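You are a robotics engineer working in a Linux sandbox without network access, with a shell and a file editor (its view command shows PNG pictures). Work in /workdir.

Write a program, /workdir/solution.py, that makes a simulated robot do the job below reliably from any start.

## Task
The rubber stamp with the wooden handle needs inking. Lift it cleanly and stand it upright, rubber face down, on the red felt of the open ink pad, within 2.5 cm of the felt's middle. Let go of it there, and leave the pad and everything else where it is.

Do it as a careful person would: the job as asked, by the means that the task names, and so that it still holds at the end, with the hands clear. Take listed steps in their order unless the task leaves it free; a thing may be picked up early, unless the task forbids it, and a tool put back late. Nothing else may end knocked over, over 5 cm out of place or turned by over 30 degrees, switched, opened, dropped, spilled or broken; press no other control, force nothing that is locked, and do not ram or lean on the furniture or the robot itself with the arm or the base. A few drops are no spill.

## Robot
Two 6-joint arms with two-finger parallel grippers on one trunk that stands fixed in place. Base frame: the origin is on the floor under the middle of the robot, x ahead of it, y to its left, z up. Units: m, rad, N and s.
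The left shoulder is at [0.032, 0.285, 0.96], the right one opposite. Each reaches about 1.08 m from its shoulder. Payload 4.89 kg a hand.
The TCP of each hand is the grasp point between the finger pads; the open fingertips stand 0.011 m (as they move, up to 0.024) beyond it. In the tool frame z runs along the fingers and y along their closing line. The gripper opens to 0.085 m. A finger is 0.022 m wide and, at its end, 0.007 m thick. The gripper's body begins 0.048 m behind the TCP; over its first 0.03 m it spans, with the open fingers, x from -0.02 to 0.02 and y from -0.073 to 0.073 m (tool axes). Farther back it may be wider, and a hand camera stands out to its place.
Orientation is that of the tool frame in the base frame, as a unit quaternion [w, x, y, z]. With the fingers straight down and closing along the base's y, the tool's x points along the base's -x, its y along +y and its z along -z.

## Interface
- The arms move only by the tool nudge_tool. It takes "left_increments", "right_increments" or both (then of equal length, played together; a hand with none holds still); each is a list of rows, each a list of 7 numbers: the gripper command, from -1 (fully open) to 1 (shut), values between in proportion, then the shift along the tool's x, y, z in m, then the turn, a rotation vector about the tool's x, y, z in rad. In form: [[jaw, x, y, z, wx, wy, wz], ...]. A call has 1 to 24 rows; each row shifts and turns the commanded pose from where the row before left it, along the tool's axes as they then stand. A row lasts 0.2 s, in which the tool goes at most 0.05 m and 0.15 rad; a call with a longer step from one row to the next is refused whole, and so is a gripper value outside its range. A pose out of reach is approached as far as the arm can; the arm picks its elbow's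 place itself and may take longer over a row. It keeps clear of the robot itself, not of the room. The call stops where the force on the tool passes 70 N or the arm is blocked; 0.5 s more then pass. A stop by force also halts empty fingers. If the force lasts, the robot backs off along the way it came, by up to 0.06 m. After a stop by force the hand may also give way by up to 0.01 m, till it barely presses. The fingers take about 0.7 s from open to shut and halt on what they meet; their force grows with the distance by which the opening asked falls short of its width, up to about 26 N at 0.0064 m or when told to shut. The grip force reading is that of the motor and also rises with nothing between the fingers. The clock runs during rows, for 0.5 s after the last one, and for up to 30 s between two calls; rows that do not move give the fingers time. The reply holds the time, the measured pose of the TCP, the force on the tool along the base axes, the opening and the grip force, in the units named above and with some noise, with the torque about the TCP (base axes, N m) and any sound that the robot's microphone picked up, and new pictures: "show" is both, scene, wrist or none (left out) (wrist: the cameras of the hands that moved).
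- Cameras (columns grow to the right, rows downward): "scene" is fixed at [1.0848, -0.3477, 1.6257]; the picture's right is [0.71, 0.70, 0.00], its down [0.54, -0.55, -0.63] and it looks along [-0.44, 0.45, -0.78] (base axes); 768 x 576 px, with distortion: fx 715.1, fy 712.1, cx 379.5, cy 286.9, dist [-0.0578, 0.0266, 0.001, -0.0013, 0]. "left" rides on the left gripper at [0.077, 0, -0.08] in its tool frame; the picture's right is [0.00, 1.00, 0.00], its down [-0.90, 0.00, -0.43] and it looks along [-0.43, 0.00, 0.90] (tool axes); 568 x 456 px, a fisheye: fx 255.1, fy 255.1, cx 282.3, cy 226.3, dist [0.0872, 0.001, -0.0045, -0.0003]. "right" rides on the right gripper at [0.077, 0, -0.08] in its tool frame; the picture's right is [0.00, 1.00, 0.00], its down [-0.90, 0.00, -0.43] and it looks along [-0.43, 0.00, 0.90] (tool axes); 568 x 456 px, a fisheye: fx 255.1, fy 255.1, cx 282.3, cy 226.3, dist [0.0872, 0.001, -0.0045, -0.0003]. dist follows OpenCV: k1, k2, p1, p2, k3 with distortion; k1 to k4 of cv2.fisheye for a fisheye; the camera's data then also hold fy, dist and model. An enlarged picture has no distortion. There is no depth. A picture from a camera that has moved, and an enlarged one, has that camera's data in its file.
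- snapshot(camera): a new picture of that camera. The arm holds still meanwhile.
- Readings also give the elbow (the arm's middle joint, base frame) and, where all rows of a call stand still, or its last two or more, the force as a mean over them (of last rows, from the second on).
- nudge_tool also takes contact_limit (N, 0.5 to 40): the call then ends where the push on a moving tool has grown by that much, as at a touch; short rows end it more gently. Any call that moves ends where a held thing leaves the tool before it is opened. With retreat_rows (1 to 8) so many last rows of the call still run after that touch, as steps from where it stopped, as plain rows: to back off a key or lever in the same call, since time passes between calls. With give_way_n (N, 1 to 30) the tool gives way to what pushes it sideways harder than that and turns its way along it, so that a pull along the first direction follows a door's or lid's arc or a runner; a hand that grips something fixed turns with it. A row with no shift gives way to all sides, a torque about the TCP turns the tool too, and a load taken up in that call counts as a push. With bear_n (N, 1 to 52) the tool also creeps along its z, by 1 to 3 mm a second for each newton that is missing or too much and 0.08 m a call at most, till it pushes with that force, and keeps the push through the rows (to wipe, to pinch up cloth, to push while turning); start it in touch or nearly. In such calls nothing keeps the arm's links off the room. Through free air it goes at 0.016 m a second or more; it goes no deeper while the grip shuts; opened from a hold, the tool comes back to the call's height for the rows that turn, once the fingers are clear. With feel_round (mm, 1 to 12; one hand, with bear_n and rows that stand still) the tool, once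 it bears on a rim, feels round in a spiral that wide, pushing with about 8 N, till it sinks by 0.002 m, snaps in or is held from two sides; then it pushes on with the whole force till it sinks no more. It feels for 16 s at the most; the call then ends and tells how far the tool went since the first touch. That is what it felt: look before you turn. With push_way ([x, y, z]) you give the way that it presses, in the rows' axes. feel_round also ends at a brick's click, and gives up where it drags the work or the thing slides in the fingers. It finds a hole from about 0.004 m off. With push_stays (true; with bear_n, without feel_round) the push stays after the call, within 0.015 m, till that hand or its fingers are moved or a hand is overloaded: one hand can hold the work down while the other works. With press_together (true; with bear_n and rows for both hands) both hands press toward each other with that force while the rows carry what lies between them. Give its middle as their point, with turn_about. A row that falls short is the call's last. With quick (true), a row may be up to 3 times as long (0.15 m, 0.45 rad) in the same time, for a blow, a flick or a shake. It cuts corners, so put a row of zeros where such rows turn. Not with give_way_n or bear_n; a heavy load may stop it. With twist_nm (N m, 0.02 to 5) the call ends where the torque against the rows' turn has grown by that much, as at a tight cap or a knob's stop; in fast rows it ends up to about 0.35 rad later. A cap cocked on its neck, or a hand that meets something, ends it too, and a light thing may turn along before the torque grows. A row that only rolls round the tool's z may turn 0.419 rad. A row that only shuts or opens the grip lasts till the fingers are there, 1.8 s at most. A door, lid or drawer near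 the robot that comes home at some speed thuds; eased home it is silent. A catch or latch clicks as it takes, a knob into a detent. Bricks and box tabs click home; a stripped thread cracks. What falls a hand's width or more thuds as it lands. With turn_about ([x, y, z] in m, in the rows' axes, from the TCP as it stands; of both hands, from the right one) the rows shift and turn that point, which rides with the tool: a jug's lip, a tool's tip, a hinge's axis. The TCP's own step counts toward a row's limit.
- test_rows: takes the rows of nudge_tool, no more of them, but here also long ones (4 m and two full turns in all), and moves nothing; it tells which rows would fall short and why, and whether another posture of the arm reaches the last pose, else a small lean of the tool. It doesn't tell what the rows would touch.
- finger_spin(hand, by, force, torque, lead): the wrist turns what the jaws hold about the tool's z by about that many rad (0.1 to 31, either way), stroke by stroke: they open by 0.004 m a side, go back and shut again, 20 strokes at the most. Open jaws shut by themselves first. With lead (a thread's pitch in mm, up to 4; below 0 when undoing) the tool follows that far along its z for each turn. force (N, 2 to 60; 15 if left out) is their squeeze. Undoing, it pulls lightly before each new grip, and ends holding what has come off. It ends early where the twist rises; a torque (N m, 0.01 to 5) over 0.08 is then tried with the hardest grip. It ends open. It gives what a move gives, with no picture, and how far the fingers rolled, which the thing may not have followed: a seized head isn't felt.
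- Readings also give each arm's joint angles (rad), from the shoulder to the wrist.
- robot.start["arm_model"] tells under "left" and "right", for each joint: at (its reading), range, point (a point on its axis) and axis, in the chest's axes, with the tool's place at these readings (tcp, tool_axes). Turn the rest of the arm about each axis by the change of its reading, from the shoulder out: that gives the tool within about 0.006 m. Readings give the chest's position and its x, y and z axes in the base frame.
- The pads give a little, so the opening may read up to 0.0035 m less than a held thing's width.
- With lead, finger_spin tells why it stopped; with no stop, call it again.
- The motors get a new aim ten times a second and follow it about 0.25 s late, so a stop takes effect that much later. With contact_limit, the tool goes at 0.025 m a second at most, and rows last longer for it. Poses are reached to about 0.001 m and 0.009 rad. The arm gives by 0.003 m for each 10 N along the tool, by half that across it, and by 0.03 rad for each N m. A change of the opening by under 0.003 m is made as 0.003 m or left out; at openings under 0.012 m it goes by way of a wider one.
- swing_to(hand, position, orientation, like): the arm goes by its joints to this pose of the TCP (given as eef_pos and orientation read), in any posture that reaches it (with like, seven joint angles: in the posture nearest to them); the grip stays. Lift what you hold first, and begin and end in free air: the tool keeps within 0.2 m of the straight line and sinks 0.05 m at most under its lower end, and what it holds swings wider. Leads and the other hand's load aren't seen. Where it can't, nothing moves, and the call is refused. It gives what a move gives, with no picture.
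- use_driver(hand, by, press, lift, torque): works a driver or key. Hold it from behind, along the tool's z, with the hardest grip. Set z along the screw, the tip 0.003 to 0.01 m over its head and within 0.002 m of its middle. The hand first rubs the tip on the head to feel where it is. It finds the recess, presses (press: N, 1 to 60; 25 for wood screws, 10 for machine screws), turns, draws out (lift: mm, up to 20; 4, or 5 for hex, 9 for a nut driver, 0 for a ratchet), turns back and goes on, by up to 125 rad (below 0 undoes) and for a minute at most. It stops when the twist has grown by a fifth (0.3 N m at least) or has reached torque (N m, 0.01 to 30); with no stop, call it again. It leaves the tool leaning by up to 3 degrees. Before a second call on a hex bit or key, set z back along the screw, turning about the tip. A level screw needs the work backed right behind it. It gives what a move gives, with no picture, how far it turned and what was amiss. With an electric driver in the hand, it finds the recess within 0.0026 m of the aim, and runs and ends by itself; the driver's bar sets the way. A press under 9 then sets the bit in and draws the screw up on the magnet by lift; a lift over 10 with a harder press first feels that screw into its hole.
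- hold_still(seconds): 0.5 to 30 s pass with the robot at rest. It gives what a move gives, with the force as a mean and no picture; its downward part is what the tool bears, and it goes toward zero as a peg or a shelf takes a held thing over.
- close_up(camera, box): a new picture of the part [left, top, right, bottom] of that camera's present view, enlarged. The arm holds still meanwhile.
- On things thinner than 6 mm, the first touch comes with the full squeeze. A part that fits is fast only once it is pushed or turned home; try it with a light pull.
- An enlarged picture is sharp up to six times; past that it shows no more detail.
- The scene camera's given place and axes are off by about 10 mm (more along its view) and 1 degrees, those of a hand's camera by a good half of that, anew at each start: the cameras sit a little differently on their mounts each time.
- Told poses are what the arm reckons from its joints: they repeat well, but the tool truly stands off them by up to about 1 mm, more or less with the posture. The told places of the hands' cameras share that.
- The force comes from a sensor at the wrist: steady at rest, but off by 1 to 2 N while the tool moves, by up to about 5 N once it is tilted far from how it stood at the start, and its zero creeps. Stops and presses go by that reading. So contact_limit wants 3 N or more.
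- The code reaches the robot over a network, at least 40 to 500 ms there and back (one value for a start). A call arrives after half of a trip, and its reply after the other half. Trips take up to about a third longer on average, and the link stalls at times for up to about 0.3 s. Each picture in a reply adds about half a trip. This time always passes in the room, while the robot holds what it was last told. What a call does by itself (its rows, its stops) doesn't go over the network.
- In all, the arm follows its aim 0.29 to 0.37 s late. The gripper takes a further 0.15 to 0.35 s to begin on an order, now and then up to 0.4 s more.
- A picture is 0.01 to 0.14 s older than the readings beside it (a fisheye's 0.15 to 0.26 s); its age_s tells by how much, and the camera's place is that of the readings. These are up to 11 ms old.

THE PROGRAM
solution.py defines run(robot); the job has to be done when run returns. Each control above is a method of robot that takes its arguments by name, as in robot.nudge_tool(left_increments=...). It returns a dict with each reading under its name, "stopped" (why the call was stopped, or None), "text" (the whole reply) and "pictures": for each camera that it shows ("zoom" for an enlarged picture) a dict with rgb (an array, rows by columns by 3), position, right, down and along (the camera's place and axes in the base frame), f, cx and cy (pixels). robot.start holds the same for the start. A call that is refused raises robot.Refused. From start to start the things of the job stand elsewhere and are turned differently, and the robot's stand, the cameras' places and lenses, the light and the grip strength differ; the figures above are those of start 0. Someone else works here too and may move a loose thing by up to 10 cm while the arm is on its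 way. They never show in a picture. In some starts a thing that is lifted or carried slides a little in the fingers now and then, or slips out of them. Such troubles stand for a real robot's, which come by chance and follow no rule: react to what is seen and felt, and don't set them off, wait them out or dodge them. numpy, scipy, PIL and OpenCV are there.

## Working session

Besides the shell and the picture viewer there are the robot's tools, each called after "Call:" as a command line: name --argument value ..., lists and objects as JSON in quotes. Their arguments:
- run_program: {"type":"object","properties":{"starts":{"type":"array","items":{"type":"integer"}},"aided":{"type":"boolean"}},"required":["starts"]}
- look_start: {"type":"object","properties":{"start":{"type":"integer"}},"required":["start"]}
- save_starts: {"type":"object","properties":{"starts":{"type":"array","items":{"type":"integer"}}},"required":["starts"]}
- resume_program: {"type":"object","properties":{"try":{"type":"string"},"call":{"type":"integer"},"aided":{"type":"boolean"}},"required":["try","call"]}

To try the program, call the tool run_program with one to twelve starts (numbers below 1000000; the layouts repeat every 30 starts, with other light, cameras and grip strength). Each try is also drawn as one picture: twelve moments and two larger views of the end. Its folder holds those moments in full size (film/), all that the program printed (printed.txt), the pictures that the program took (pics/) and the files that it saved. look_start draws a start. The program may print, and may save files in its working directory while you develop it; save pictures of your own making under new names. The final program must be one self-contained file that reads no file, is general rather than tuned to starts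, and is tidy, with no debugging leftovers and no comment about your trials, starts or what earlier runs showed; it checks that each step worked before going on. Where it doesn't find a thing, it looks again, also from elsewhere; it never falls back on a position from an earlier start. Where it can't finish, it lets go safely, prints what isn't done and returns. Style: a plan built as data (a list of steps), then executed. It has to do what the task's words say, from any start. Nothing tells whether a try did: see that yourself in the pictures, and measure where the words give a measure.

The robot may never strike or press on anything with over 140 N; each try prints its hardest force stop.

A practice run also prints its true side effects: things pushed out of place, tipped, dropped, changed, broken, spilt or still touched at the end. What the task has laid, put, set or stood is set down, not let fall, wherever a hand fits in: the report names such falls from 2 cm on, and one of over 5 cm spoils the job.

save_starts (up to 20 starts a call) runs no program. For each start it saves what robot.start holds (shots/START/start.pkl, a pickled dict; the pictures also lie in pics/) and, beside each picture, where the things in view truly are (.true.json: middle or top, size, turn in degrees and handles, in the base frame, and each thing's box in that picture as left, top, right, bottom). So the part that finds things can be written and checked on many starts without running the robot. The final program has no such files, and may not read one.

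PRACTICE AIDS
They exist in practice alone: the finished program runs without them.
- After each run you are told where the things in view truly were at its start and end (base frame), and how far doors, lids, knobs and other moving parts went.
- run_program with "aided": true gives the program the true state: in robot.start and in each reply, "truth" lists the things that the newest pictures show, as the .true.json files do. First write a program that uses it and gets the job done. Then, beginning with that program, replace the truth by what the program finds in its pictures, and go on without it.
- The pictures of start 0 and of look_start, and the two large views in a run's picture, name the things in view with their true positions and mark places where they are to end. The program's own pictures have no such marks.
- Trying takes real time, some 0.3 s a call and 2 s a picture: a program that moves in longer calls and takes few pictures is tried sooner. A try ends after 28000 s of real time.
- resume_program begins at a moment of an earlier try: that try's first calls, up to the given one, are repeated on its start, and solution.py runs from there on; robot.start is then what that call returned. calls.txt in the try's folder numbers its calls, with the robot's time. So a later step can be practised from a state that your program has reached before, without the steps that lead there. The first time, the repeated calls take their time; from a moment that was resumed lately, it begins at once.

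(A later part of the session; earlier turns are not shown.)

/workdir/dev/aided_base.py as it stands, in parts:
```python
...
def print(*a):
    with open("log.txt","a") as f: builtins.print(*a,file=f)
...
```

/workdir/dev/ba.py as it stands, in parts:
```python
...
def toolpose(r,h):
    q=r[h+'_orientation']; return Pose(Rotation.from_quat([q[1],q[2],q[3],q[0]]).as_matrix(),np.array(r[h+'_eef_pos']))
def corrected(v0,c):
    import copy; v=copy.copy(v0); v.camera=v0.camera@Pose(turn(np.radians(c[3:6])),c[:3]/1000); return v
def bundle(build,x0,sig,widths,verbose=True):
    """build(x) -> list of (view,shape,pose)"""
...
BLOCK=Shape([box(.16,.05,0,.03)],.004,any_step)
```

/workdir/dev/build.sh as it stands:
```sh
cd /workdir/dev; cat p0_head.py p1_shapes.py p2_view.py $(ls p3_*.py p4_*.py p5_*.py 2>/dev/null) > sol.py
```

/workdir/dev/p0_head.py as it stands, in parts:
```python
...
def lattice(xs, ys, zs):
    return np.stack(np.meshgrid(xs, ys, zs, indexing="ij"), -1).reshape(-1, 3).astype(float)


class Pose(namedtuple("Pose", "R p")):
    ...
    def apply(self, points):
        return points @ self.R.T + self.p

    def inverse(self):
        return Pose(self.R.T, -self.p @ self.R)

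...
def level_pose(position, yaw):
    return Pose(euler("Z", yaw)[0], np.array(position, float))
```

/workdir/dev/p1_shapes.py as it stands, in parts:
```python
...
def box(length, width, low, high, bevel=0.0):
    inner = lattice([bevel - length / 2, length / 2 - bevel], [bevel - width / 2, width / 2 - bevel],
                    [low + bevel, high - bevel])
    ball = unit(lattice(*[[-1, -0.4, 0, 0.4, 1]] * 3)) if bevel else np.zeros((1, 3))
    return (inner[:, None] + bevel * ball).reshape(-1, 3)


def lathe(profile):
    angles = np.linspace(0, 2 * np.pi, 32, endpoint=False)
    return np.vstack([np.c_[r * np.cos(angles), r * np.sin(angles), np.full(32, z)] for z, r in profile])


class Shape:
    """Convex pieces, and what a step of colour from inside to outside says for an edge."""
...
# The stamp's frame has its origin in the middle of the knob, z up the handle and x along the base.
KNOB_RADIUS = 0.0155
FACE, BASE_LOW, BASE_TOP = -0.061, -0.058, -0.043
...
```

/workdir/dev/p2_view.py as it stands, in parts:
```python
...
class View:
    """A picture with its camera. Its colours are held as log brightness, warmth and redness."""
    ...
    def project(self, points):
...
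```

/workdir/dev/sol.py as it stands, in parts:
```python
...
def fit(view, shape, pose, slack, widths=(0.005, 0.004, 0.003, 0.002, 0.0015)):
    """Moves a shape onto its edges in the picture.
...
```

View /workdir/dev/a.png

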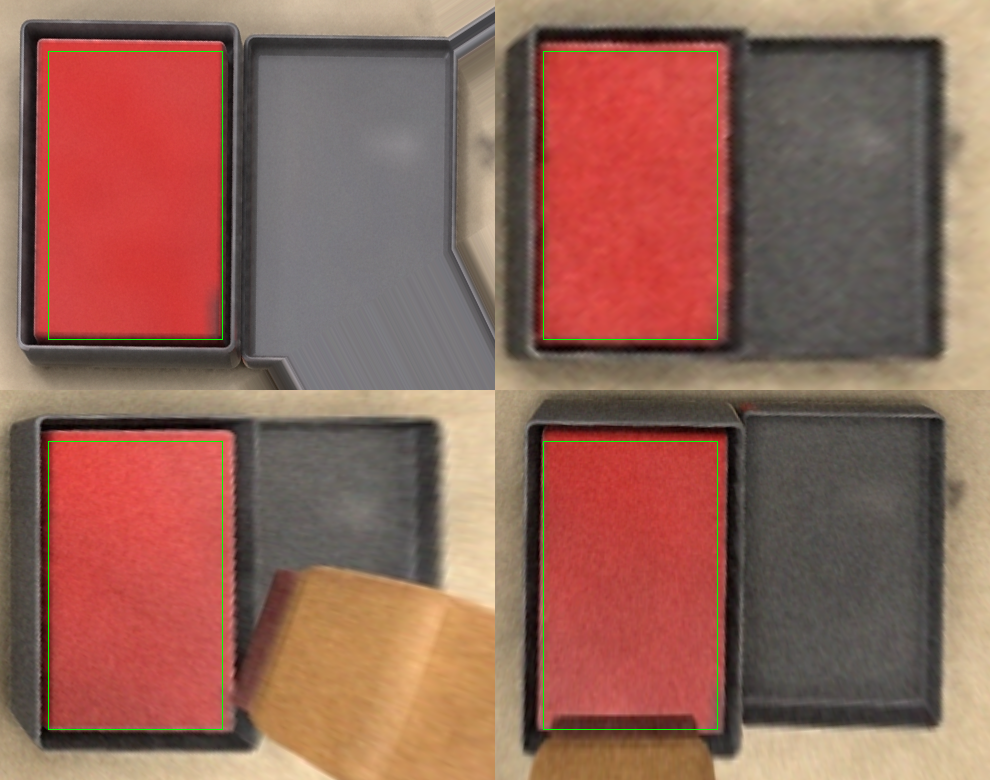

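```bash
cd /workdir/dev; python3 - <<'E'
s=open('p1_shapes.py').read()
a=s.index('KNOB_RADIUS ='); 
s=s[:a]+'''KNOB_RADIUS = 0.0158
FACE, BASE_LOW, BASE_TOP = -0.061, -0.0577, -0.0441
KNOB = [(-0.0254, 0.007), (-0.006, 0.0146), (-0.002, 0.0158), (0.002, 0.0157), (0.006, 0.0151),
        (0.009, 0.0137), (0.012, 0.0106), (0.0176, 0.0003)]
STAMP = Shape([box(0.057, 0.0255, FACE, BASE_LOW), box(0.0625, 0.0303, BASE_LOW, BASE_TOP, 0.0026),
               lathe([(BASE_TOP, 0.0085), KNOB[0]]), lathe(KNOB)], 0.0025, any_step, stamp_hidden_by)
FELT_SIZE = np.array([0.1016, 0.0636])
FELT = Shape([box(*FELT_SIZE, 0, 0)], 0.003, red_step)


'''
open('p1_shapes.py','w').write(s)
E
sh build.sh; cat > t.py <<'E'
from ba import *
log=pickle.load(open('../runs/003_start25/log.pkl','rb')); x=np.load('cal25.npy')
tiles=[]
for i,name,w,tip in ((11,'right',.0853,.011),(14,'zoom',.0853,.011),(17,'right',.031,.022)):
    r=log[i][1]; pic=r['pictures'][name]; v=corrected(View(pic),x); T=toolpose(r if 'right_orientation' in r else log[i-1][1],'right')
    im=np.clip((pic['rgb'][...,::-1]/255.)**.55*280,0,255).astype(np.uint8); k=5
    c=v.project(T.apply(np.array([0,w/2+.005,-.012]))); a=np.round(c-[45,60]).astype(int)
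    im=cv2.resize(im[a[1]:a[1]+130,a[0]:a[0]+100],None,fx=k,fy=k,interpolation=cv2.INTER_CUBIC)
    P=lattice([-.011,.011],[w/2,w/2+.007],[tip-.0375,tip]); u=(v.project(T.apply(P))-a+.5)*k-.5
    for m in range(8):
        for n in range(m):
            if bin(m^n).count('1')==1: cv2.line(im,tuple(u[m].astype(int)),tuple(u[n].astype(int)),(0,255,0),1)
    tiles.append(im)
cv2.imwrite('a.png',np.hstack(tiles))
E
python3 t.py
```

```text
Traceback (most recent call last):
  File "/workdir/dev/t.py", line 5, in <module>
    r=log[i][1]; pic=r['pictures'][name]; v=corrected(View(pic),x); T=toolpose(r if 'right_orientation' in r else log[i-1][1],'right')
                                                                      ~~~~~~~~^^^^^^^^^^^^^^^^^^^^^^^^^^^^^^^^^^^^^^^^^^^^^^^^^^^^^^^^
  File "/workdir/dev/ba.py", line 7, in toolpose
    q=r[h+'_orientation']; return Pose(Rotation.from_quat([q[1],q[2],q[3],q[0]]).as_matrix(),np.array(r[h+'_eef_pos']))
      ~^^^^^^^^^^^^^^^^^^
KeyError: 'right_orientation'
```

View /workdir/dev/a.png

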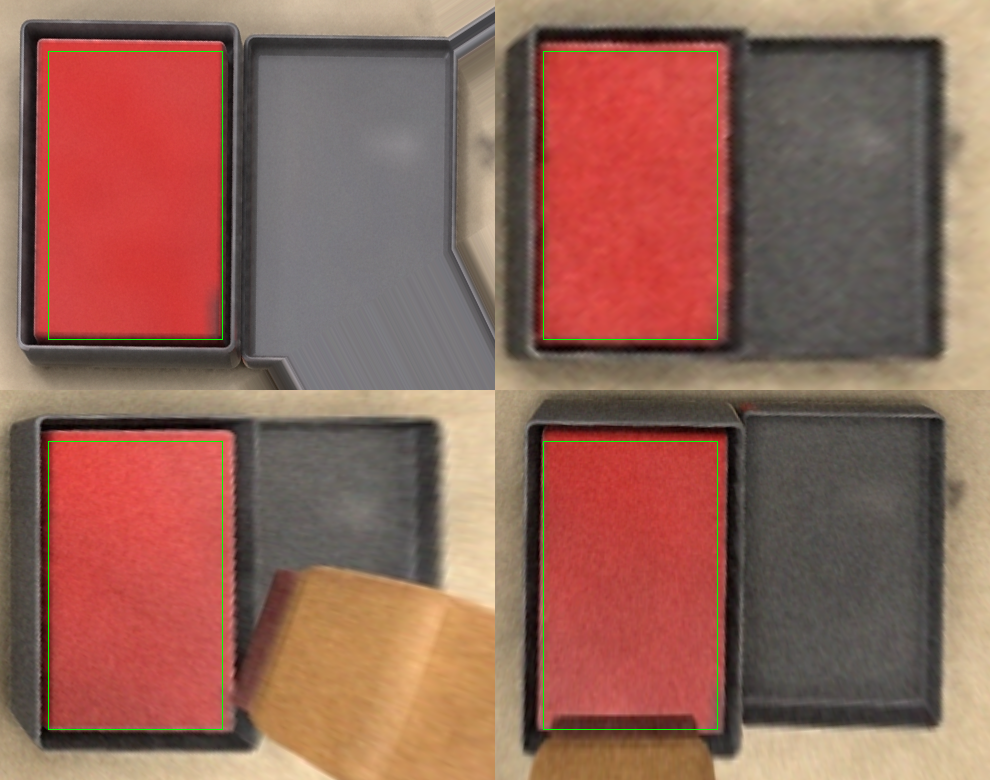

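```bash
cd /workdir/dev; python3 - <<'E'
s=open('t.py').read()
s=s.replace("T=toolpose(r if 'right_orientation' in r else log[i-1][1],'right')","T=View(pic).camera@M.inverse()")
s=s.replace("tiles=[]","tiles=[]\nM=toolpose(log[0][1],'right').inverse()@View(log[0][1]['pictures']['right']).camera; print(M.R,M.p*1000)")
open('t.py','w').write(s)
E
python3 t.py
```

```text
[[ 0.   -0.9  -0.43]
 [ 1.    0.    0.  ]
 [-0.   -0.43  0.9 ]] [ 76.24  -0.35 -79.85]
```

View /workdir/dev/a.png

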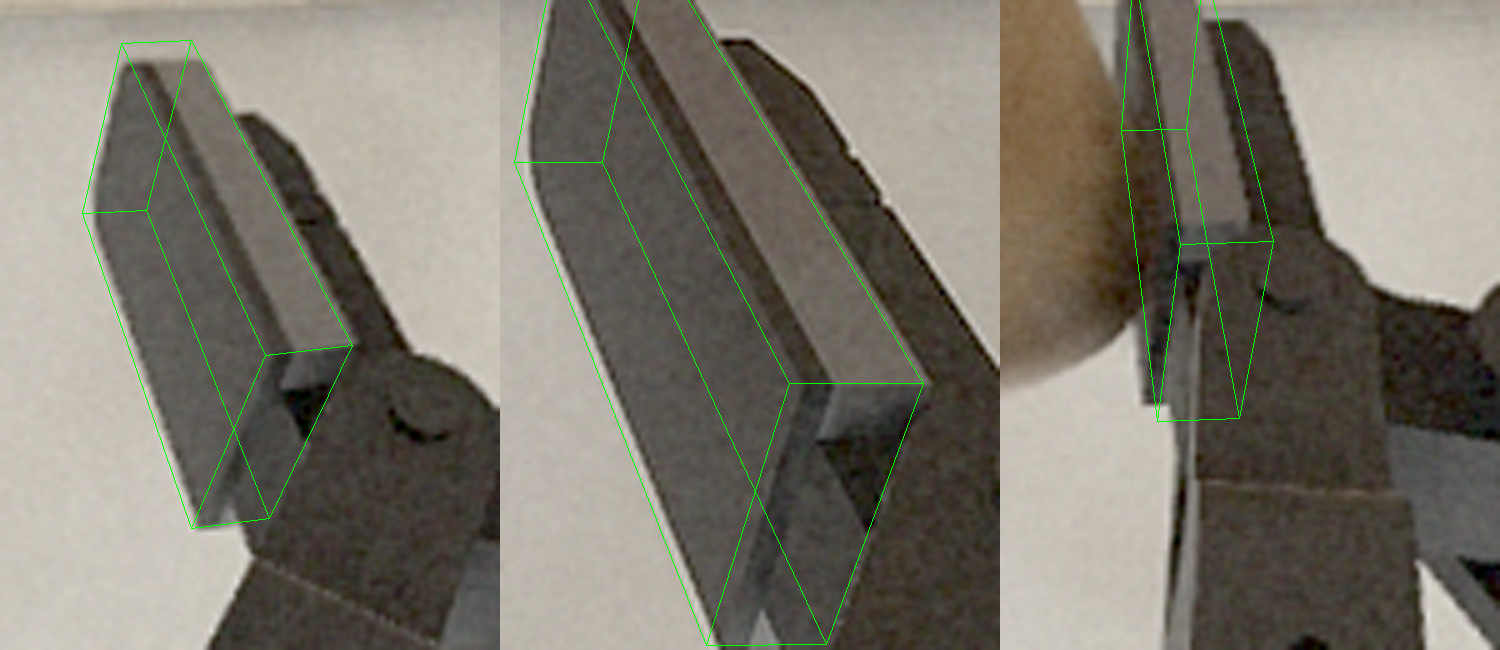

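```bash
cd /workdir/dev; cat > t.py <<'E'
from ba import *
import glob
from multiprocessing import Pool
def one(d):
    log=pickle.load(open(d+'/log.pkl','rb')); L={t:r for t,r in log}; h=[k for k in L['at']['pictures']][0]
    T={('felt' if 'top' in t else t['name']):t for t in log[0][1]['truth']}
    k=np.array(T['rubber stamp']['handles'][0]); ft=T['felt']
    V={t:View(L[t]['pictures'][h]) for t in ('view','pre','at','carry','back')}
    def build(x):
        P=level_pose(k+[x[6]/1e3,0,0],0); b=level_pose(P.p-[0,0,.091],90); f=level_pose(np.array(ft['top'])+[x[7]/1e3,x[8]/1e3,0],ft['yaw']+x[9])
        return [(corrected(V[t],x),s,p) for t in ('view','pre','at') for s,p in ((BLOCK,b),(STAMP,P))]+[(corrected(V[t],x),FELT,f) for t in ('carry','back')]
    x=bundle(build,np.zeros(10),np.array([5,5,5,.6,.6,.6,.2,.2,.2,.3]),(.012,.008,.005,.003,.002,.0015),False)
    print(d[-2:],h,x,[round(fit(v,s,p,[0]*6,(.0015,)).support,2) for v,s,p in build(x)],flush=True)
    return d,h,x
cv2.setNumThreads(1)
with Pool(2) as p: out=p.map(one,sorted(glob.glob('../runs/00[45]_*')))
pickle.dump(out,open('cals.pkl','wb'))
E
export OMP_NUM_THREADS=1 OPENBLAS_NUM_THREADS=1; time python3 t.py | sed 's/np.float64//g'
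```

```text
30 right [-0.74  1.92  4.57  0.12 -0.13  0.74  0.39 -0.23 -0.49  0.08] [(0.76), (0.61), (0.83), (0.77), (0.82), (0.81), (0.7), (0.79)]
33 left [-4.68  1.8  -0.49 -1.07 -0.51  0.1  -0.1  -0.61  0.46 -0.12] [(0.5), (0.59), (0.54), (0.56), (0.33), (0.39), (0.55), (0.48)]
31 left [ -0.92   2.34 -10.56   0.48   0.14   0.45   0.09  -1.53  -0.04   0.58] [(0.68), (0.5), (0.66), (0.62), (0.69), (0.71), (0.68), (0.57)]
34 right [-3.91 -1.97 -4.47 -0.3   0.16  0.45  0.52 -0.57  0.27 -0.22] [(0.72), (0.61), (0.76), (0.66), (0.84), (0.73), (0.75), (0.76)]
32 left [-4.64  1.53 -2.83 -1.21 -0.47  0.38  0.58 -0.19 -0.05 -0.45] [(0.52), (0.6), (0.74), (0.56), (0.42), (0.56), (0.44), (0.63)]
35 left [ 4.66  2.77  2.67 -0.11  0.09 -0.63 -0.4   0.13  0.34  0.6 ] [(0.63), (0.55), (0.59), (0.72), (0.73), (0.76), (0.73), (0.77)]
36 right [-0.26  0.44  0.96 -0.08  0.18 -0.53  0.27 -0.19 -0.31 -0.08] [(0.7), (0.7), (0.82), (0.74), (0.75), (0.84), (0.44), (0.7)]
39 left [-2.2   6.35  1.74 -0.05  0.56 -0.35  0.77 -0.42  0.49 -0.18] [(0.75), (0.58), (0.69), (0.75), (0.84), (0.86), (0.69), (0.76)]
37 left [ -2.39   6.22 -11.83   0.18  -0.36  -0.34   0.98  -0.97   0.1    0.11] [(0.75), (0.59), (0.67), (0.76), (0.79), (0.85), (0.7), (0.8)]
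40 right [ 2.85  3.03 10.63 -0.52  0.22  0.24  0.61 -0.74  0.11 -0.45] [(0.63), (0.65), (0.84), (0.73), (0.64), (0.73), (0.61), (0.78)]
38 right [ 2.54 -1.56  5.31 -0.59 -0.02  0.27  0.16 -1.22  0.05 -0.39] [(0.64), (0.67), (0.73), (0.72), (0.74), (0.8), (0.18), (0.61)]
41 left [ 0.21  4.08 -6.28 -0.37  0.51  0.65  0.1  -0.27 -0.05  0.61] [(0.59), (0.58), (0.68), (0.51), (0.7), (0.48), (0.5), (0.68)]
42 right [-5.75 -4.34 -8.21  0.19  0.53  0.4   0.54 -0.58 -0.11  0.3 ] [(0.79), (0.69), (0.75), (0.81), (0.85), (0.77), (0.55), (0.75)]
45 right [  0.06   0.96 -19.64  -0.78   0.23   0.16   0.25  -0.6   -0.39   0.43] [(0.56), (0.59), (0.62), (0.63), (0.46), (0.61), (0.47), (0.65)]
43 left [ 5.08 -2.69  1.8   0.13  0.86  0.74 -0.   -1.44 -0.2   0.52] [(0.42), (0.6), (0.59), (0.59), (0.64), (0.42), (0.65), (0.33)]
46 left [ 2.32  6.28 -8.3  -0.83 -0.65 -0.05  1.31 -0.06 -0.3   0.56] [(0.65), (0.68), (0.68), (0.62), (0.74), (0.4), (0.52), (0.53)]
44 left [-1.28 -1.23 -7.48  0.44  0.18 -0.34  0.62 -0.61 -0.34 -0.  ] [(0.76), (0.68), (0.78), (0.78), (0.81), (0.82), (0.64), (0.69)]
47 right [ 2.53  4.43  4.62 -1.16  0.16 -0.38  0.42 -1.11 -0.41 -0.5 ] [(0.67), (0.66), (0.63), (0.59), (0.27), (0.52), (0.49), (0.62)]
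48 left [-3.4   0.32 -5.61  0.22 -0.73  0.12 -0.48 -0.7  -0.5   0.62] [(0.4), (0.54), (0.51), (0.46), (0.72), (0.45), (0.88), (0.54)]
51 left [-3.81  1.31 -0.21 -0.35 -0.43  0.16  0.09 -0.07  0.3  -0.07] [(0.76), (0.66), (0.8), (0.8), (0.76), (0.86), (0.52), (0.77)]
49 right [ 1.12 -3.54 -1.26 -0.05 -0.08  0.66  0.49 -0.57  0.06 -0.16] [(0.7), (0.62), (0.77), (0.77), (0.66), (0.77), (0.91), (0.5)]
50 right [-0.81 -0.85  3.87  0.13  0.47  0.05  0.09 -0.33 -0.05  0.8 ] [(0.68), (0.58), (0.7), (0.64), (0.77), (0.69), (0.7), (0.58)]
real	0m32.869s
user	0m59.373s
sys	0m0.453s
```

```bash
cd /workdir; ls; ls dev; cat dev/p0_head.py; cat dev/p1_shapes.py
```

```text
dev
pics
runs
shots
solution.py
start0
a.png
aided_base.py
ba.py
build.sh
cal25.npy
cals.pkl
cam.py
m0.png
m1.png
m2.png
m3.png
m4.png
mont.py
montage.py
p0_head.py
p1_shapes.py
p2_view.py
reach.py
sol.py
t.py
"""Stand the rubber stamp on the felt of the open ink pad.

The things are found by fitting their outlines to the pictures. A search over
grips and resting places yields a plan, a list of steps, which is then executed.
Every step checks its own outcome; after a mishap the robot looks and plans anew.
"""
from collections import namedtuple
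from functools import lru_cache

import cv2
import numpy as np
from scipy.spatial.transform import Rotation

UP = np.array([0.0, 0.0, 1.0])


# ------------------------------------------------------------------ geometry

def unit(v):
    return v / (np.linalg.norm(v, axis=-1, keepdims=True) + 1e-12)


def turn(rotvec):
    return Rotation.from_rotvec(rotvec).as_matrix()


def rotvec(matrix):
    return Rotation.from_matrix(matrix).as_rotvec()


def euler(axes, *degrees):
    """Rotations about the moving axes, for every combination of the given angles."""
    angles = np.stack(np.meshgrid(*degrees, indexing="ij"), -1).reshape(-1, len(axes))
    return Rotation.from_euler(axes, angles, degrees=True).as_matrix()


def swing(a, b):
    """The smallest rotation that takes direction a to direction b."""
    axis = np.cross(a, b)
    return turn(unit(axis) * np.arctan2(np.linalg.norm(axis), a @ b))


def lattice(xs, ys, zs):
    return np.stack(np.meshgrid(xs, ys, zs, indexing="ij"), -1).reshape(-1, 3).astype(float)


class Pose(namedtuple("Pose", "R p")):
    """A rigid placement: rotation matrix R and position p."""

    def __matmul__(self, other):
        return Pose(self.R @ other.R, self.apply(other.p))

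    def apply(self, points):
        return points @ self.R.T + self.p

    def inverse(self):
        return Pose(self.R.T, -self.p @ self.R)

    def moved(self, by):
        return Pose(self.R, self.p + by)

    def levelled(self):
        return Pose(swing(self.R[:, 2], UP) @ self.R, self.p)

    def distance(self, other):
        return np.linalg.norm(self.p - other.p)

    def angle(self, other):
        return np.degrees(np.linalg.norm(rotvec(self.R.T @ other.R)))

    @property
    def tilt(self):
        return np.degrees(np.arccos(np.clip(self.R[2, 2], -1, 1)))

    @property
    def yaw(self):
        return np.degrees(np.arctan2(self.R[1, 0], self.R[0, 0]))


def level_pose(position, yaw):
    return Pose(euler("Z", yaw)[0], np.array(position, float))


# ------------------------------------------------------------------ shapes

def box(length, width, low, high, bevel=0.0):
    inner = lattice([bevel - length / 2, length / 2 - bevel], [bevel - width / 2, width / 2 - bevel],
                    [low + bevel, high - bevel])
    ball = unit(lattice(*[[-1, -0.4, 0, 0.4, 1]] * 3)) if bevel else np.zeros((1, 3))
    return (inner[:, None] + bevel * ball).reshape(-1, 3)


def lathe(profile):
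    angles = np.linspace(0, 2 * np.pi, 32, endpoint=False)
    return np.vstack([np.c_[r * np.cos(angles), r * np.sin(angles), np.full(32, z)] for z, r in profile])


class Shape:
    """Convex pieces, and what a step of colour from inside to outside says for an edge."""

    def __init__(self, pieces, spacing, contrast, hidden_by=lambda piece, eye: ()):
        self.pieces, self.spacing, self.contrast, self.hidden_by = pieces, spacing, contrast, hidden_by
        self.points = np.vstack(pieces)
        self.middle = (self.points.min(0) + self.points.max(0)) / 2


EDGE_WEIGHTS = np.array([0.6, 1.3, 1.6], np.float32)


def any_step(inside, outside):
    return np.linalg.norm((inside - outside) * EDGE_WEIGHTS, axis=-1) / 0.12


def red_step(inside, outside):
    return (inside - outside) @ np.array([0.15, 0.2, 1.0]) / 0.1


def dark_step(inside, outside):
    return (outside - inside)[..., 0] / 0.2


def stamp_hidden_by(piece, eye):
    """The pieces (rubber, base, neck, knob) that may hide the edges of one of them."""
    if eye[2] > BASE_TOP:
        return [(1, 2, 3), (2, 3), (1, 3), (2,)][piece]
    return [() if eye[2] < BASE_LOW else (1,), (0,), (0, 1, 3), (0, 1, 2)][piece]


# The stamp's frame has its origin in the middle of the knob, z up the handle and x along the base.
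KNOB_RADIUS = 0.0158
FACE, BASE_LOW, BASE_TOP = -0.061, -0.0577, -0.0441
KNOB = [(-0.0254, 0.007), (-0.006, 0.0146), (-0.002, 0.0158), (0.002, 0.0157), (0.006, 0.0151),
        (0.009, 0.0137), (0.012, 0.0106), (0.0176, 0.0003)]
STAMP = Shape([box(0.057, 0.0255, FACE, BASE_LOW), box(0.0625, 0.0303, BASE_LOW, BASE_TOP, 0.0026),
               lathe([(BASE_TOP, 0.0085), KNOB[0]]), lathe(KNOB)], 0.0025, any_step, stamp_hidden_by)
FELT_SIZE = np.array([0.1016, 0.0636])
FELT = Shape([box(*FELT_SIZE, 0, 0)], 0.003, red_step)
```

```bash
cd /workdir; cat dev/p2_view.py; cat dev/build.sh; cat dev/ba.py
```

```text
# ------------------------------------------------------------------ pictures

def sample(image, pixels):
    flat = pixels.reshape(-1, pixels.shape[-2], 2).astype(np.float32)
    values = cv2.remap(image, flat, None, cv2.INTER_LINEAR, borderMode=cv2.BORDER_REPLICATE)
    return values.reshape(pixels.shape[:-1] + image.shape[2:])


class View:
    """A picture with its camera. Its colours are held as log brightness, warmth and redness."""

    def __init__(self, picture, camera=None):
        axes = np.array([picture["right"], picture["down"], picture["along"]], float).T
        self.camera = camera or Pose(axes, np.array(picture["position"], float))
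        self.focal = np.array([picture["f"], picture.get("fy", picture["f"])])
        self.centre = np.array([picture["cx"], picture["cy"]])
        self.fisheye = picture.get("model") == "fisheye"
        self.dist = np.array(picture.get("dist", np.zeros(5)), float)
        rgb = cv2.GaussianBlur(np.asarray(picture["rgb"], np.float32), (0, 0), 0.7)
        r, g, b = np.log(rgb + 12).transpose(2, 0, 1)
        self.colours = np.dstack([(r + g + b) / 3, r - b, r - g - 0.45 * (r - b)])
        self.size = np.array(rgb.shape[1::-1])
        self.covers = []

    def project(self, points):
        x, y, z = np.moveaxis((points - self.camera.p) @ self.camera.R, -1, 0)
        if self.fisheye:
            r = np.hypot(x, y) + 1e-12
            t = np.arctan2(r, z)
            gain = t * (1 + sum(k * t ** (2 * i + 2) for i, k in enumerate(self.dist))) / r
            x, y = x * gain, y * gain
        else:
            k1, k2, p1, p2, k3 = self.dist
            x, y = (np.clip(v / np.maximum(z, 1e-6), -1.2, 1.2) for v in (x, y))
            q = x * x + y * y
            gain = 1 + k1 * q + k2 * q ** 2 + k3 * q ** 3
            x, y = (x * gain + 2 * p1 * x * y + p2 * (q + 2 * x * x),
                    y * gain + 2 * p2 * x * y + p1 * (q + 2 * y * y))
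        return np.stack([x, y], -1) * self.focal + self.centre

    def rays(self, pixels):
        flat = ((np.asarray(pixels, float) - self.centre) / self.focal).reshape(-1, 1, 2)
        undistort = cv2.fisheye.undistortPoints if self.fisheye else cv2.undistortPoints
        flat = undistort(flat, np.eye(3), self.dist).reshape(-1, 2)
        return unit(np.c_[flat, np.ones(len(flat))]) @ self.camera.R.T

    def shows(self, pixels):
        """Whether the pixels lie in the picture, and not behind something known to cover it."""
        seen = np.all((pixels > 2) & (pixels < self.size - 3), -1)
        if self.fisheye:
            seen &= np.linalg.norm(pixels - self.centre, axis=-1) < 0.52 * self.size[0]
        for corners in self.covers:
            seen &= depth_inside(pixels, cv2.convexHull(self.project(corners).astype(np.float32))[:, 0]) < -2
        return seen


def depth_inside(points, polygon):
    """How far points lie inside a convex, counter-clockwise polygon (below 0: outside)."""
    sides = unit(np.roll(polygon, -1, 0) - polygon)
    inward = np.stack([-sides[:, 1], sides[:, 0]])
    return (points @ inward - (polygon * inward.T).sum(1)).min(-1)


def facing(direction):
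    """Axes (as columns) whose third one is the given direction."""
    across = unit(np.cross(direction, np.eye(3)[np.abs(direction).argmin()]))
    return np.stack([across, np.cross(direction, across), direction], 1)


def outline(shape, eye, spacing):
    """Points on the visible edges of a shape seen from eye, with outward normals (shape frame)."""
    axes = facing(unit(shape.middle - eye))
    reach = np.linalg.norm(shape.middle - eye)

    def flatten(points):
        local = (points - eye) @ axes
        return local[:, :2] / local[:, 2:] * reach

    rims = [piece[cv2.convexHull(flatten(piece).astype(np.float32), returnPoints=False)[:, 0]]
            for piece in shape.pieces]
    found = []
    for i, rim in enumerate(rims):
        loop = np.vstack([rim, rim[:1]])
        way = np.r_[0, np.cumsum(np.linalg.norm(np.diff(flatten(loop), axis=0), axis=1))]
        at = np.arange(spacing / 2, way[-1], spacing)
        points, ahead, behind = (np.stack([np.interp((at + d) % way[-1], way, c) for c in loop.T], 1)
                                 for d in (0, 0.001, -0.001))
        normals = unit(np.cross(ahead - behind, points - eye))
        seen = np.ones(len(points), bool)
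        for j in shape.hidden_by(i, eye):
            seen &= depth_inside(flatten(points + 0.0008 * normals), flatten(rims[j])) < 0
        found.append(np.c_[points, normals, np.full(len(points), i)][seen])
    found = np.vstack(found)
    return found[:, :3], found[:, 3:6], found[:, 6].astype(int)


def find_edges(view, shape, pose, width):
    """Looks for the edge within width (m) across each point of the outline.

    Gives the points, their pixel normals, the edges' pixels, their quality and the pixels per metre.
    """
    points, normals, _ = outline(shape, pose.inverse().apply(view.camera.p), shape.spacing)
    points, normals = pose.apply(points), normals @ pose.R.T
    pixels = view.project(points)
    across = (view.project(points + 1e-4 * normals) - pixels) / 1e-4
    scale = np.linalg.norm(across, axis=1).mean()
    across = unit(across)
    half = max(3, int(round(width * scale)) + 1)
    steps = np.arange(-half - 1, half + 2)
    lines = pixels[:, None] + steps[:, None] * across[:, None]
    aside = across[:, None, ::-1] * [1, -1]
    profile = sum(sample(view.colours, lines + k * aside) for k in (-1.5, 0, 1.5)) / 3
    contrast = shape.contrast(profile[:, :-2], profile[:, 2:])
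    liked = np.sqrt(np.maximum(contrast, 0)) * np.exp(-0.7 * (steps[1:-1] / half) ** 2)
    peak = (contrast[:, 1:-1] >= contrast[:, :-2]) & (contrast[:, 1:-1] > contrast[:, 2:])
    best = (liked[:, 1:-1] * peak).argmax(1) + 1
    rows = np.arange(len(points))
    a, b, c = (contrast[rows, best + k] for k in (-1, 0, 1))
    offset = steps[best + 1] + np.clip(0.5 * (a - c) / np.minimum(a - 2 * b + c, -1e-6), -0.5, 0.5)
    quality = np.clip(b, 0, 1) ** 2 * peak[rows, best - 1]
    seen = view.shows(pixels)
    edges = pixels + offset[:, None] * across
    return points[seen], across[seen], edges[seen], quality[seen], scale, seen.mean()


Fit = namedtuple("Fit", "pose support seen")


def fit(view, shape, pose, slack, widths=(0.005, 0.004, 0.003, 0.002, 0.0015)):
    """Moves a shape onto its edges in the picture.

    slack tells how far it may be off: three shifts (m) and three turns (degrees), in base axes.
    The result's support is the share of the outline that lies on an edge.
    """
    prior, slack = pose, np.r_[slack[:3], np.radians(slack[3:])] + 1e-7
    for width in widths:
        points, across, edges, quality, scale, seen = find_edges(view, shape, pose, width)
        if len(points) < 8:
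            return Fit(pose, 0.0, seen)
        local = pose.inverse().apply(points)
        noise = max(0.5, 0.15 * width * scale)
        for _ in range(3):
            points = pose.apply(local)
            pixels = view.project(points)
            miss = ((edges - pixels) * across).sum(1)
            pull = np.stack([((view.project(points + 1e-5 * e) - pixels) * across).sum(1)
                             for e in np.eye(3)], 1) / 1e-5
            slope = np.c_[pull, np.cross(points - pose.p, pull)] * slack
            weight = quality / (1 + (miss / (2 * noise)) ** 2) ** 2 / (2 * noise) ** 2
            strayed = np.r_[pose.p - prior.p, rotvec(pose.R @ prior.R.T)] / slack
            step = slack * np.linalg.solve(slope.T * weight @ slope + np.eye(6),
                                           slope.T * weight @ miss - strayed)
            pose = Pose(turn(step[3:]) @ pose.R, pose.p + step[:3])
    return Fit(pose, np.mean(quality * np.exp(-(miss / max(0.9, 0.0007 * scale)) ** 2)), seen)


cd /workdir/dev; cat p0_head.py p1_shapes.py p2_view.py $(ls p3_*.py p4_*.py p5_*.py 2>/dev/null) > sol.py
from sol import *
import sol, pickle
from scipy.optimize import least_squares
from scipy.spatial import cKDTree
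np.set_printoptions(precision=2,suppress=True,linewidth=200)
def toolpose(r,h):
    q=r[h+'_orientation']; return Pose(Rotation.from_quat([q[1],q[2],q[3],q[0]]).as_matrix(),np.array(r[h+'_eef_pos']))
def corrected(v0,c):
    import copy; v=copy.copy(v0); v.camera=v0.camera@Pose(turn(np.radians(c[3:6])),c[:3]/1000); return v
def bundle(build,x0,sig,widths,verbose=True):
    """build(x) -> list of (view,shape,pose)"""
    x=x0.copy()
    for w in widths:
        obs=[]
        for v,s,P in build(x):
            pts,ac,ed,q,sc,_=find_edges(v,s,P,w); k=q>.3; obs.append((ed[k],q[k],sc))
        def res(x):
            out=[]
            for (v,s,P),(ed,q,sc) in zip(build(x),obs):
                if not len(ed): continue
                p,n,_=outline(s,P.inverse().apply(v.camera.p),0.0008); p=P.apply(p); u=v.project(p); a=unit(v.project(p+1e-4*n@P.R.T)-u)
                _,j=cKDTree(u).query(ed); out.append(((ed-u[j])*a[j]).sum(1)*q/max(.5,.15*w*sc))
            r=np.concatenate(out); r=np.sign(r)*np.sqrt(np.log1p(r*r))
            return np.r_[r,(x-x0)/sig]
        for it in range(3):
            r=res(x); J=np.stack([(res(x+0.1*e)-res(x-0.1*e))/0.2 for e in np.eye(len(x))],1)
            x=x-np.linalg.lstsq(J,r,rcond=None)[0]
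        if verbose: print(w,round(np.mean(r**2),3),x)
    return x
BLOCK=Shape([box(.16,.05,0,.03)],.004,any_step)
```

```bash
cd /workdir; cat dev/aided_base.py; cat dev/cam.py; cat dev/reach.py; cat dev/mont.py
```

```text
import numpy as np, pickle
from scipy.spatial.transform import Rotation as Rot
import builtins
def print(*a):
    with open("log.txt","a") as f: builtins.print(*a,file=f)
def pose(r,h):
    q=r[h+'_orientation']; return np.array(r[h+'_eef_pos']),Rot.from_quat([q[1],q[2],q[3],q[0]]).as_matrix()
def ori(tilt,az):
    return (Rot.from_euler('z',az,degrees=True)*Rot.from_euler('y',180-tilt,degrees=True)).as_matrix()
def margin(side,p,tilt,az):
    tilt=np.radians(tilt); az=np.radians(az)
    B=np.array([0.06,0.42*side,0.96]); d=0.134
    a=np.stack([np.sin(tilt)*np.cos(az),np.sin(tilt)*np.sin(az),-np.cos(tilt)+0*az],-1)
    W=p-0.242*a-B
    rho=np.hypot(W[...,0],W[...,1]); b=np.arctan2(W[...,1],W[...,0])+side*np.arcsin(d/rho)
    e=np.stack([np.cos(b),np.sin(b),0*b],-1); n=np.stack([-np.sin(b),np.cos(b),0*b],-1)
    u=np.cross(a,n); u/=np.linalg.norm(u,axis=-1,keepdims=True)
    P=W-0.1*u
    return 0.817-np.hypot((P*e).sum(-1),P[...,2])
def plan(s,sy,f,fy,hands=('left','right')):
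    az=np.arange(-80,81,2.5); best=None; f=f+[0,0,.061]
    for h in hands:
        side=1 if h=='left' else -1
        for t in (45,50,55,60):
            m1=margin(side,s+[0,0,.02],t,az); m2=margin(side,f+[0,0,.035],t,az)
            err=np.abs((az[None]-az[:,None]+sy-fy+90)%180-90)
            M=np.minimum(m1[:,None],m2[None])
            c=(np.maximum(0,.04-M)/.01)**2+1000*(M<0.003)+(err/6)**2+(az[:,None]/50)**2+(az[None]/50)**2+((t-45)/7)**2+(f[1]>.15)*(np.minimum(az[None],0)/15)**2
            i,j=np.unravel_index(c.argmin(),c.shape)
            if best is None or c[i,j]<best[0]: best=(round(c[i,j],1),h,t,az[i],az[j],round(M[i,j],3),err[i,j])
    return best
class X:
    def __init__(s,robot): s.robot=robot; s.r=robot.start; s.log=[('start',robot.start)]; s.T={}; s.see(s.r,'start')
    def see(s,r,tag):
        for t in r.get('truth',[]): s.T['felt' if 'top' in t else t['name']]=t
        st=s.T['rubber stamp']; f=s.T['felt']; b=s.T.get('half-lap joint sample',{})
        print('   ',tag,r['time_s'],'stamp',st['centre'],st['yaw'],st['tilt'],'felt',f['top'],f['yaw'],'block',b.get('centre'),b.get('yaw'))
    def go(s,h,p,R,jaw=-1,show=None,step=0.03,tag='',**k):
        p0,R0=pose(s.r,h); p=np.array(p); w=Rot.from_matrix(R0.T@R).as_rotvec()
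        n=max(1,int(np.ceil(max(np.linalg.norm(p-p0)/step,np.linalg.norm(w)/0.11))))
        rows=[];Rc=R0
        for i in range(n):
            rows.append([jaw,*(Rc.T@(p-p0)/n),*(w/n)]); Rc=Rc@Rot.from_rotvec(w/n).as_matrix()
        rows=[[float(v) for v in r] for r in rows]+[[jaw,0,0,0,0,0,0]]*2
        for i in range(0,len(rows),24):
            kw=dict(k)
            if show and i+24>=len(rows): kw['show']=show
            s.r=s.robot.nudge_tool(**{h+'_increments':rows[i:i+24]},**kw)
            if s.r['stopped']: break
        p1,R1=pose(s.r,h)
        print(tag,'err',np.round((p1-p)*1000,1),round(Rot.from_matrix(R1.T@R).magnitude(),3),(s.r['stopped'] or '')[:90],s.r[h+'_grip_width'],s.r[h+'_grip_force'],[l for l in s.r['text'].split('\n') if 'sound' in l or 'heard' in l])
        if s.r.get('pictures'): s.log.append((tag,s.r)); s.see(s.r,tag)
def run(robot):
    x=X(robot)
    K=lambda: np.array(x.T['rubber stamp']['handles'][0]); F=lambda: np.array(x.T['felt']['top'])
    P=lambda **k: plan(K(),x.T['rubber stamp']['yaw'],F(),x.T['felt']['yaw'],**k)
    pl=P(); print(pl); _,h,t,a1,a2,_,_=pl
    o='left' if h=='right' else 'right'
    x.go(o,[.45,.5 if o=='left' else -.5,1.15],ori(0,0),step=.045,tag='park',show='both')
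    for i in range(3):
        k=K(); R=ori(t,a1); x.go(h,k-R[:,2]*.10+[0,0,.02],R,tag='view',show='both')
        if np.linalg.norm(k-K())>.002:
            pl=P(hands=(h,)); print('MOVED',pl); _,h,t,a1,a2,_,_=pl; continue
        x.go(h,k-R[:,2]*.05,R,tag='pre',show='wrist')
        if np.linalg.norm(k-K())<.002: break
        print('MOVED')
    x.go(h,k,R,tag='at',show='wrist',step=.015)
    x.go(h,k,R,jaw=1,tag='shut'); x.go(h,k,R,jaw=1,tag='shut',show='wrist')
    x.go(h,k+[0,0,.016],R,jaw=1,tag='lift',step=.008,show='wrist')
    for i in range(2):
        f=F(); R2=ori(t,a2); x.go(h,f+[0,0,.093],R2,jaw=1,tag='carry',step=.02,show='both')
        if np.linalg.norm(f-F())<.002: break
        print('MOVED PAD')
    if x.r[h+'_grip_width']>0.015:
        x.go(h,f+[0,0,.072],R2,jaw=1,tag='low',step=.01,show='wrist')
        x.go(h,f+[0,0,.055],R2,jaw=1,step=0.003,contact_limit=4,tag='down',show='wrist')
    else: print('DROPPED',x.r['text'])
    p,R=pose(x.r,h)
    x.go(h,p,R,jaw=-.4,tag='open');x.go(h,p-R[:,2]*.09,R,jaw=-.4,tag='back',show='both')
    pickle.dump(x.log,open('log.pkl','wb'))
import numpy as np, cv2, pickle, json
def project(c,P):
    d=np.asarray(P,float)-c['position']; x,y,z=d@c['right'],d@c['down'],d@c['along']
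    fy=c.get('fy',c['f'])
    if c.get('model')=='fisheye':
        r=np.hypot(x,y)+1e-12; t=np.arctan2(r,z); k=c['dist']; s=t*(1+k[0]*t**2+k[1]*t**4+k[2]*t**6+k[3]*t**8)/r; a,b=x*s,y*s
    else:
        a,b=x/z,y/z
        if 'dist' in c:
            k1,k2,p1,p2,k3=c['dist']; r=a*a+b*b; s=1+k1*r+k2*r*r+k3*r**3
            a,b=a*s+2*p1*a*b+p2*(r+2*a*a),b*s+p1*(r+2*b*b)+2*p2*a*b
    return np.stack([c['cx']+c['f']*a,c['cy']+fy*b],-1)
def rays(c,uv):
    uv=np.asarray(uv,float).reshape(-1,1,2); K=np.array([[c['f'],0,c['cx']],[0,c.get('fy',c['f']),c['cy']],[0,0,1]])
    if c.get('model')=='fisheye': n=cv2.fisheye.undistortPoints(uv,K,np.array(c['dist'],float))
    else: n=cv2.undistortPoints(uv,K,np.array(c.get('dist',np.zeros(5)),float))
    n=n.reshape(-1,2); d=n[:,:1]*c['right']+n[:,1:]*c['down']+c['along']; return d/np.linalg.norm(d,axis=1,keepdims=True)
def onplane(c,uv,val,ax=2):
    d=rays(c,uv); return c['position']+d*((val-c['position'][ax])/d[:,ax:ax+1])
def start(i): return pickle.load(open(f'/workdir/shots/{i}/start.pkl','rb'))
def truth(i):
    d={}
    for t in json.load(open(f'/workdir/shots/{i}/pics/000_scene.true.json'))['things']: d['felt' if 'top' in t else t['name']]=t
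    return d
import numpy as np, json
def layout(i):
    d={}
    for t in json.load(open(f'shots/{i}/pics/000_scene.true.json'))['things']:
        d[t['name']+('T' if 'top' in t else '')]=t
    return np.array(d['rubber stamp']['handles'][0]), np.array(d['ink padT']['top']), d['ink padT']['yaw']
def margin(side,p,tilt,az):
    B=np.array([0.06,0.42*side,0.96]); d=0.134
    a=np.stack([np.sin(tilt)*np.cos(az),np.sin(tilt)*np.sin(az),-np.cos(tilt)+0*az],-1)
    W=p-0.242*a-B
    rho=np.hypot(W[...,0],W[...,1]); b=np.arctan2(W[...,1],W[...,0])+side*np.arcsin(d/rho)
    e=np.stack([np.cos(b),np.sin(b),0*b],-1); n=np.stack([-np.sin(b),np.cos(b),0*b],-1)
    u=np.cross(a,n); u/=np.linalg.norm(u,axis=-1,keepdims=True)
    P=W-0.1*u
    return 0.817-np.hypot((P*e).sum(-1),P[...,2])
if __name__=='__main__':
  az=np.radians(np.arange(-90,91,2.5))
  for i in range(30):
    s,f,yaw=layout(i); f=f+[0,0,0.061]
    out=[]
    for tilt in (0,30,45,55,65):
        t=np.radians(tilt); best=[]
        for side in (1,-1):
            m1=np.minimum(margin(side,s,t,az),margin(side,s+[0,0,.03],t,az)); m2=np.minimum(margin(side,f,t,az),margin(side,f+[0,0,.04],t,az))
            err=np.abs((np.degrees(az[None]-az[:,None])-yaw+90)%180-90)
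            M=np.minimum(m1[:,None],m2[None])
            best.append(M[err<=10].max())
        out.append('%4d/%4d'%(best[0]*1000,best[1]*1000))
    print('%2d'%i,' | '.join(out),yaw)
import sys,cv2,numpy as np
out,cols,w=sys.argv[1],int(sys.argv[2]),int(sys.argv[3]); ims=[]
h=int(w*0.8)
for f in sys.argv[4:]:
    im=cv2.imread(f); s=min(w/im.shape[1],h/im.shape[0]); im=cv2.resize(im,None,fx=s,fy=s,interpolation=cv2.INTER_AREA if s<1 else cv2.INTER_CUBIC)
    c=np.zeros((h,w,3),np.uint8); c[:im.shape[0],:im.shape[1]]=im[:h,:w]; cv2.putText(c,f.split('/')[-1][:-4],(5,18),0,.55,(0,255,255),1); ims.append(c)
while len(ims)%cols: ims.append(ims[0]*0)
cv2.imwrite(out,np.vstack([np.hstack(ims[i:i+cols]) for i in range(0,len(ims),cols)]))
```

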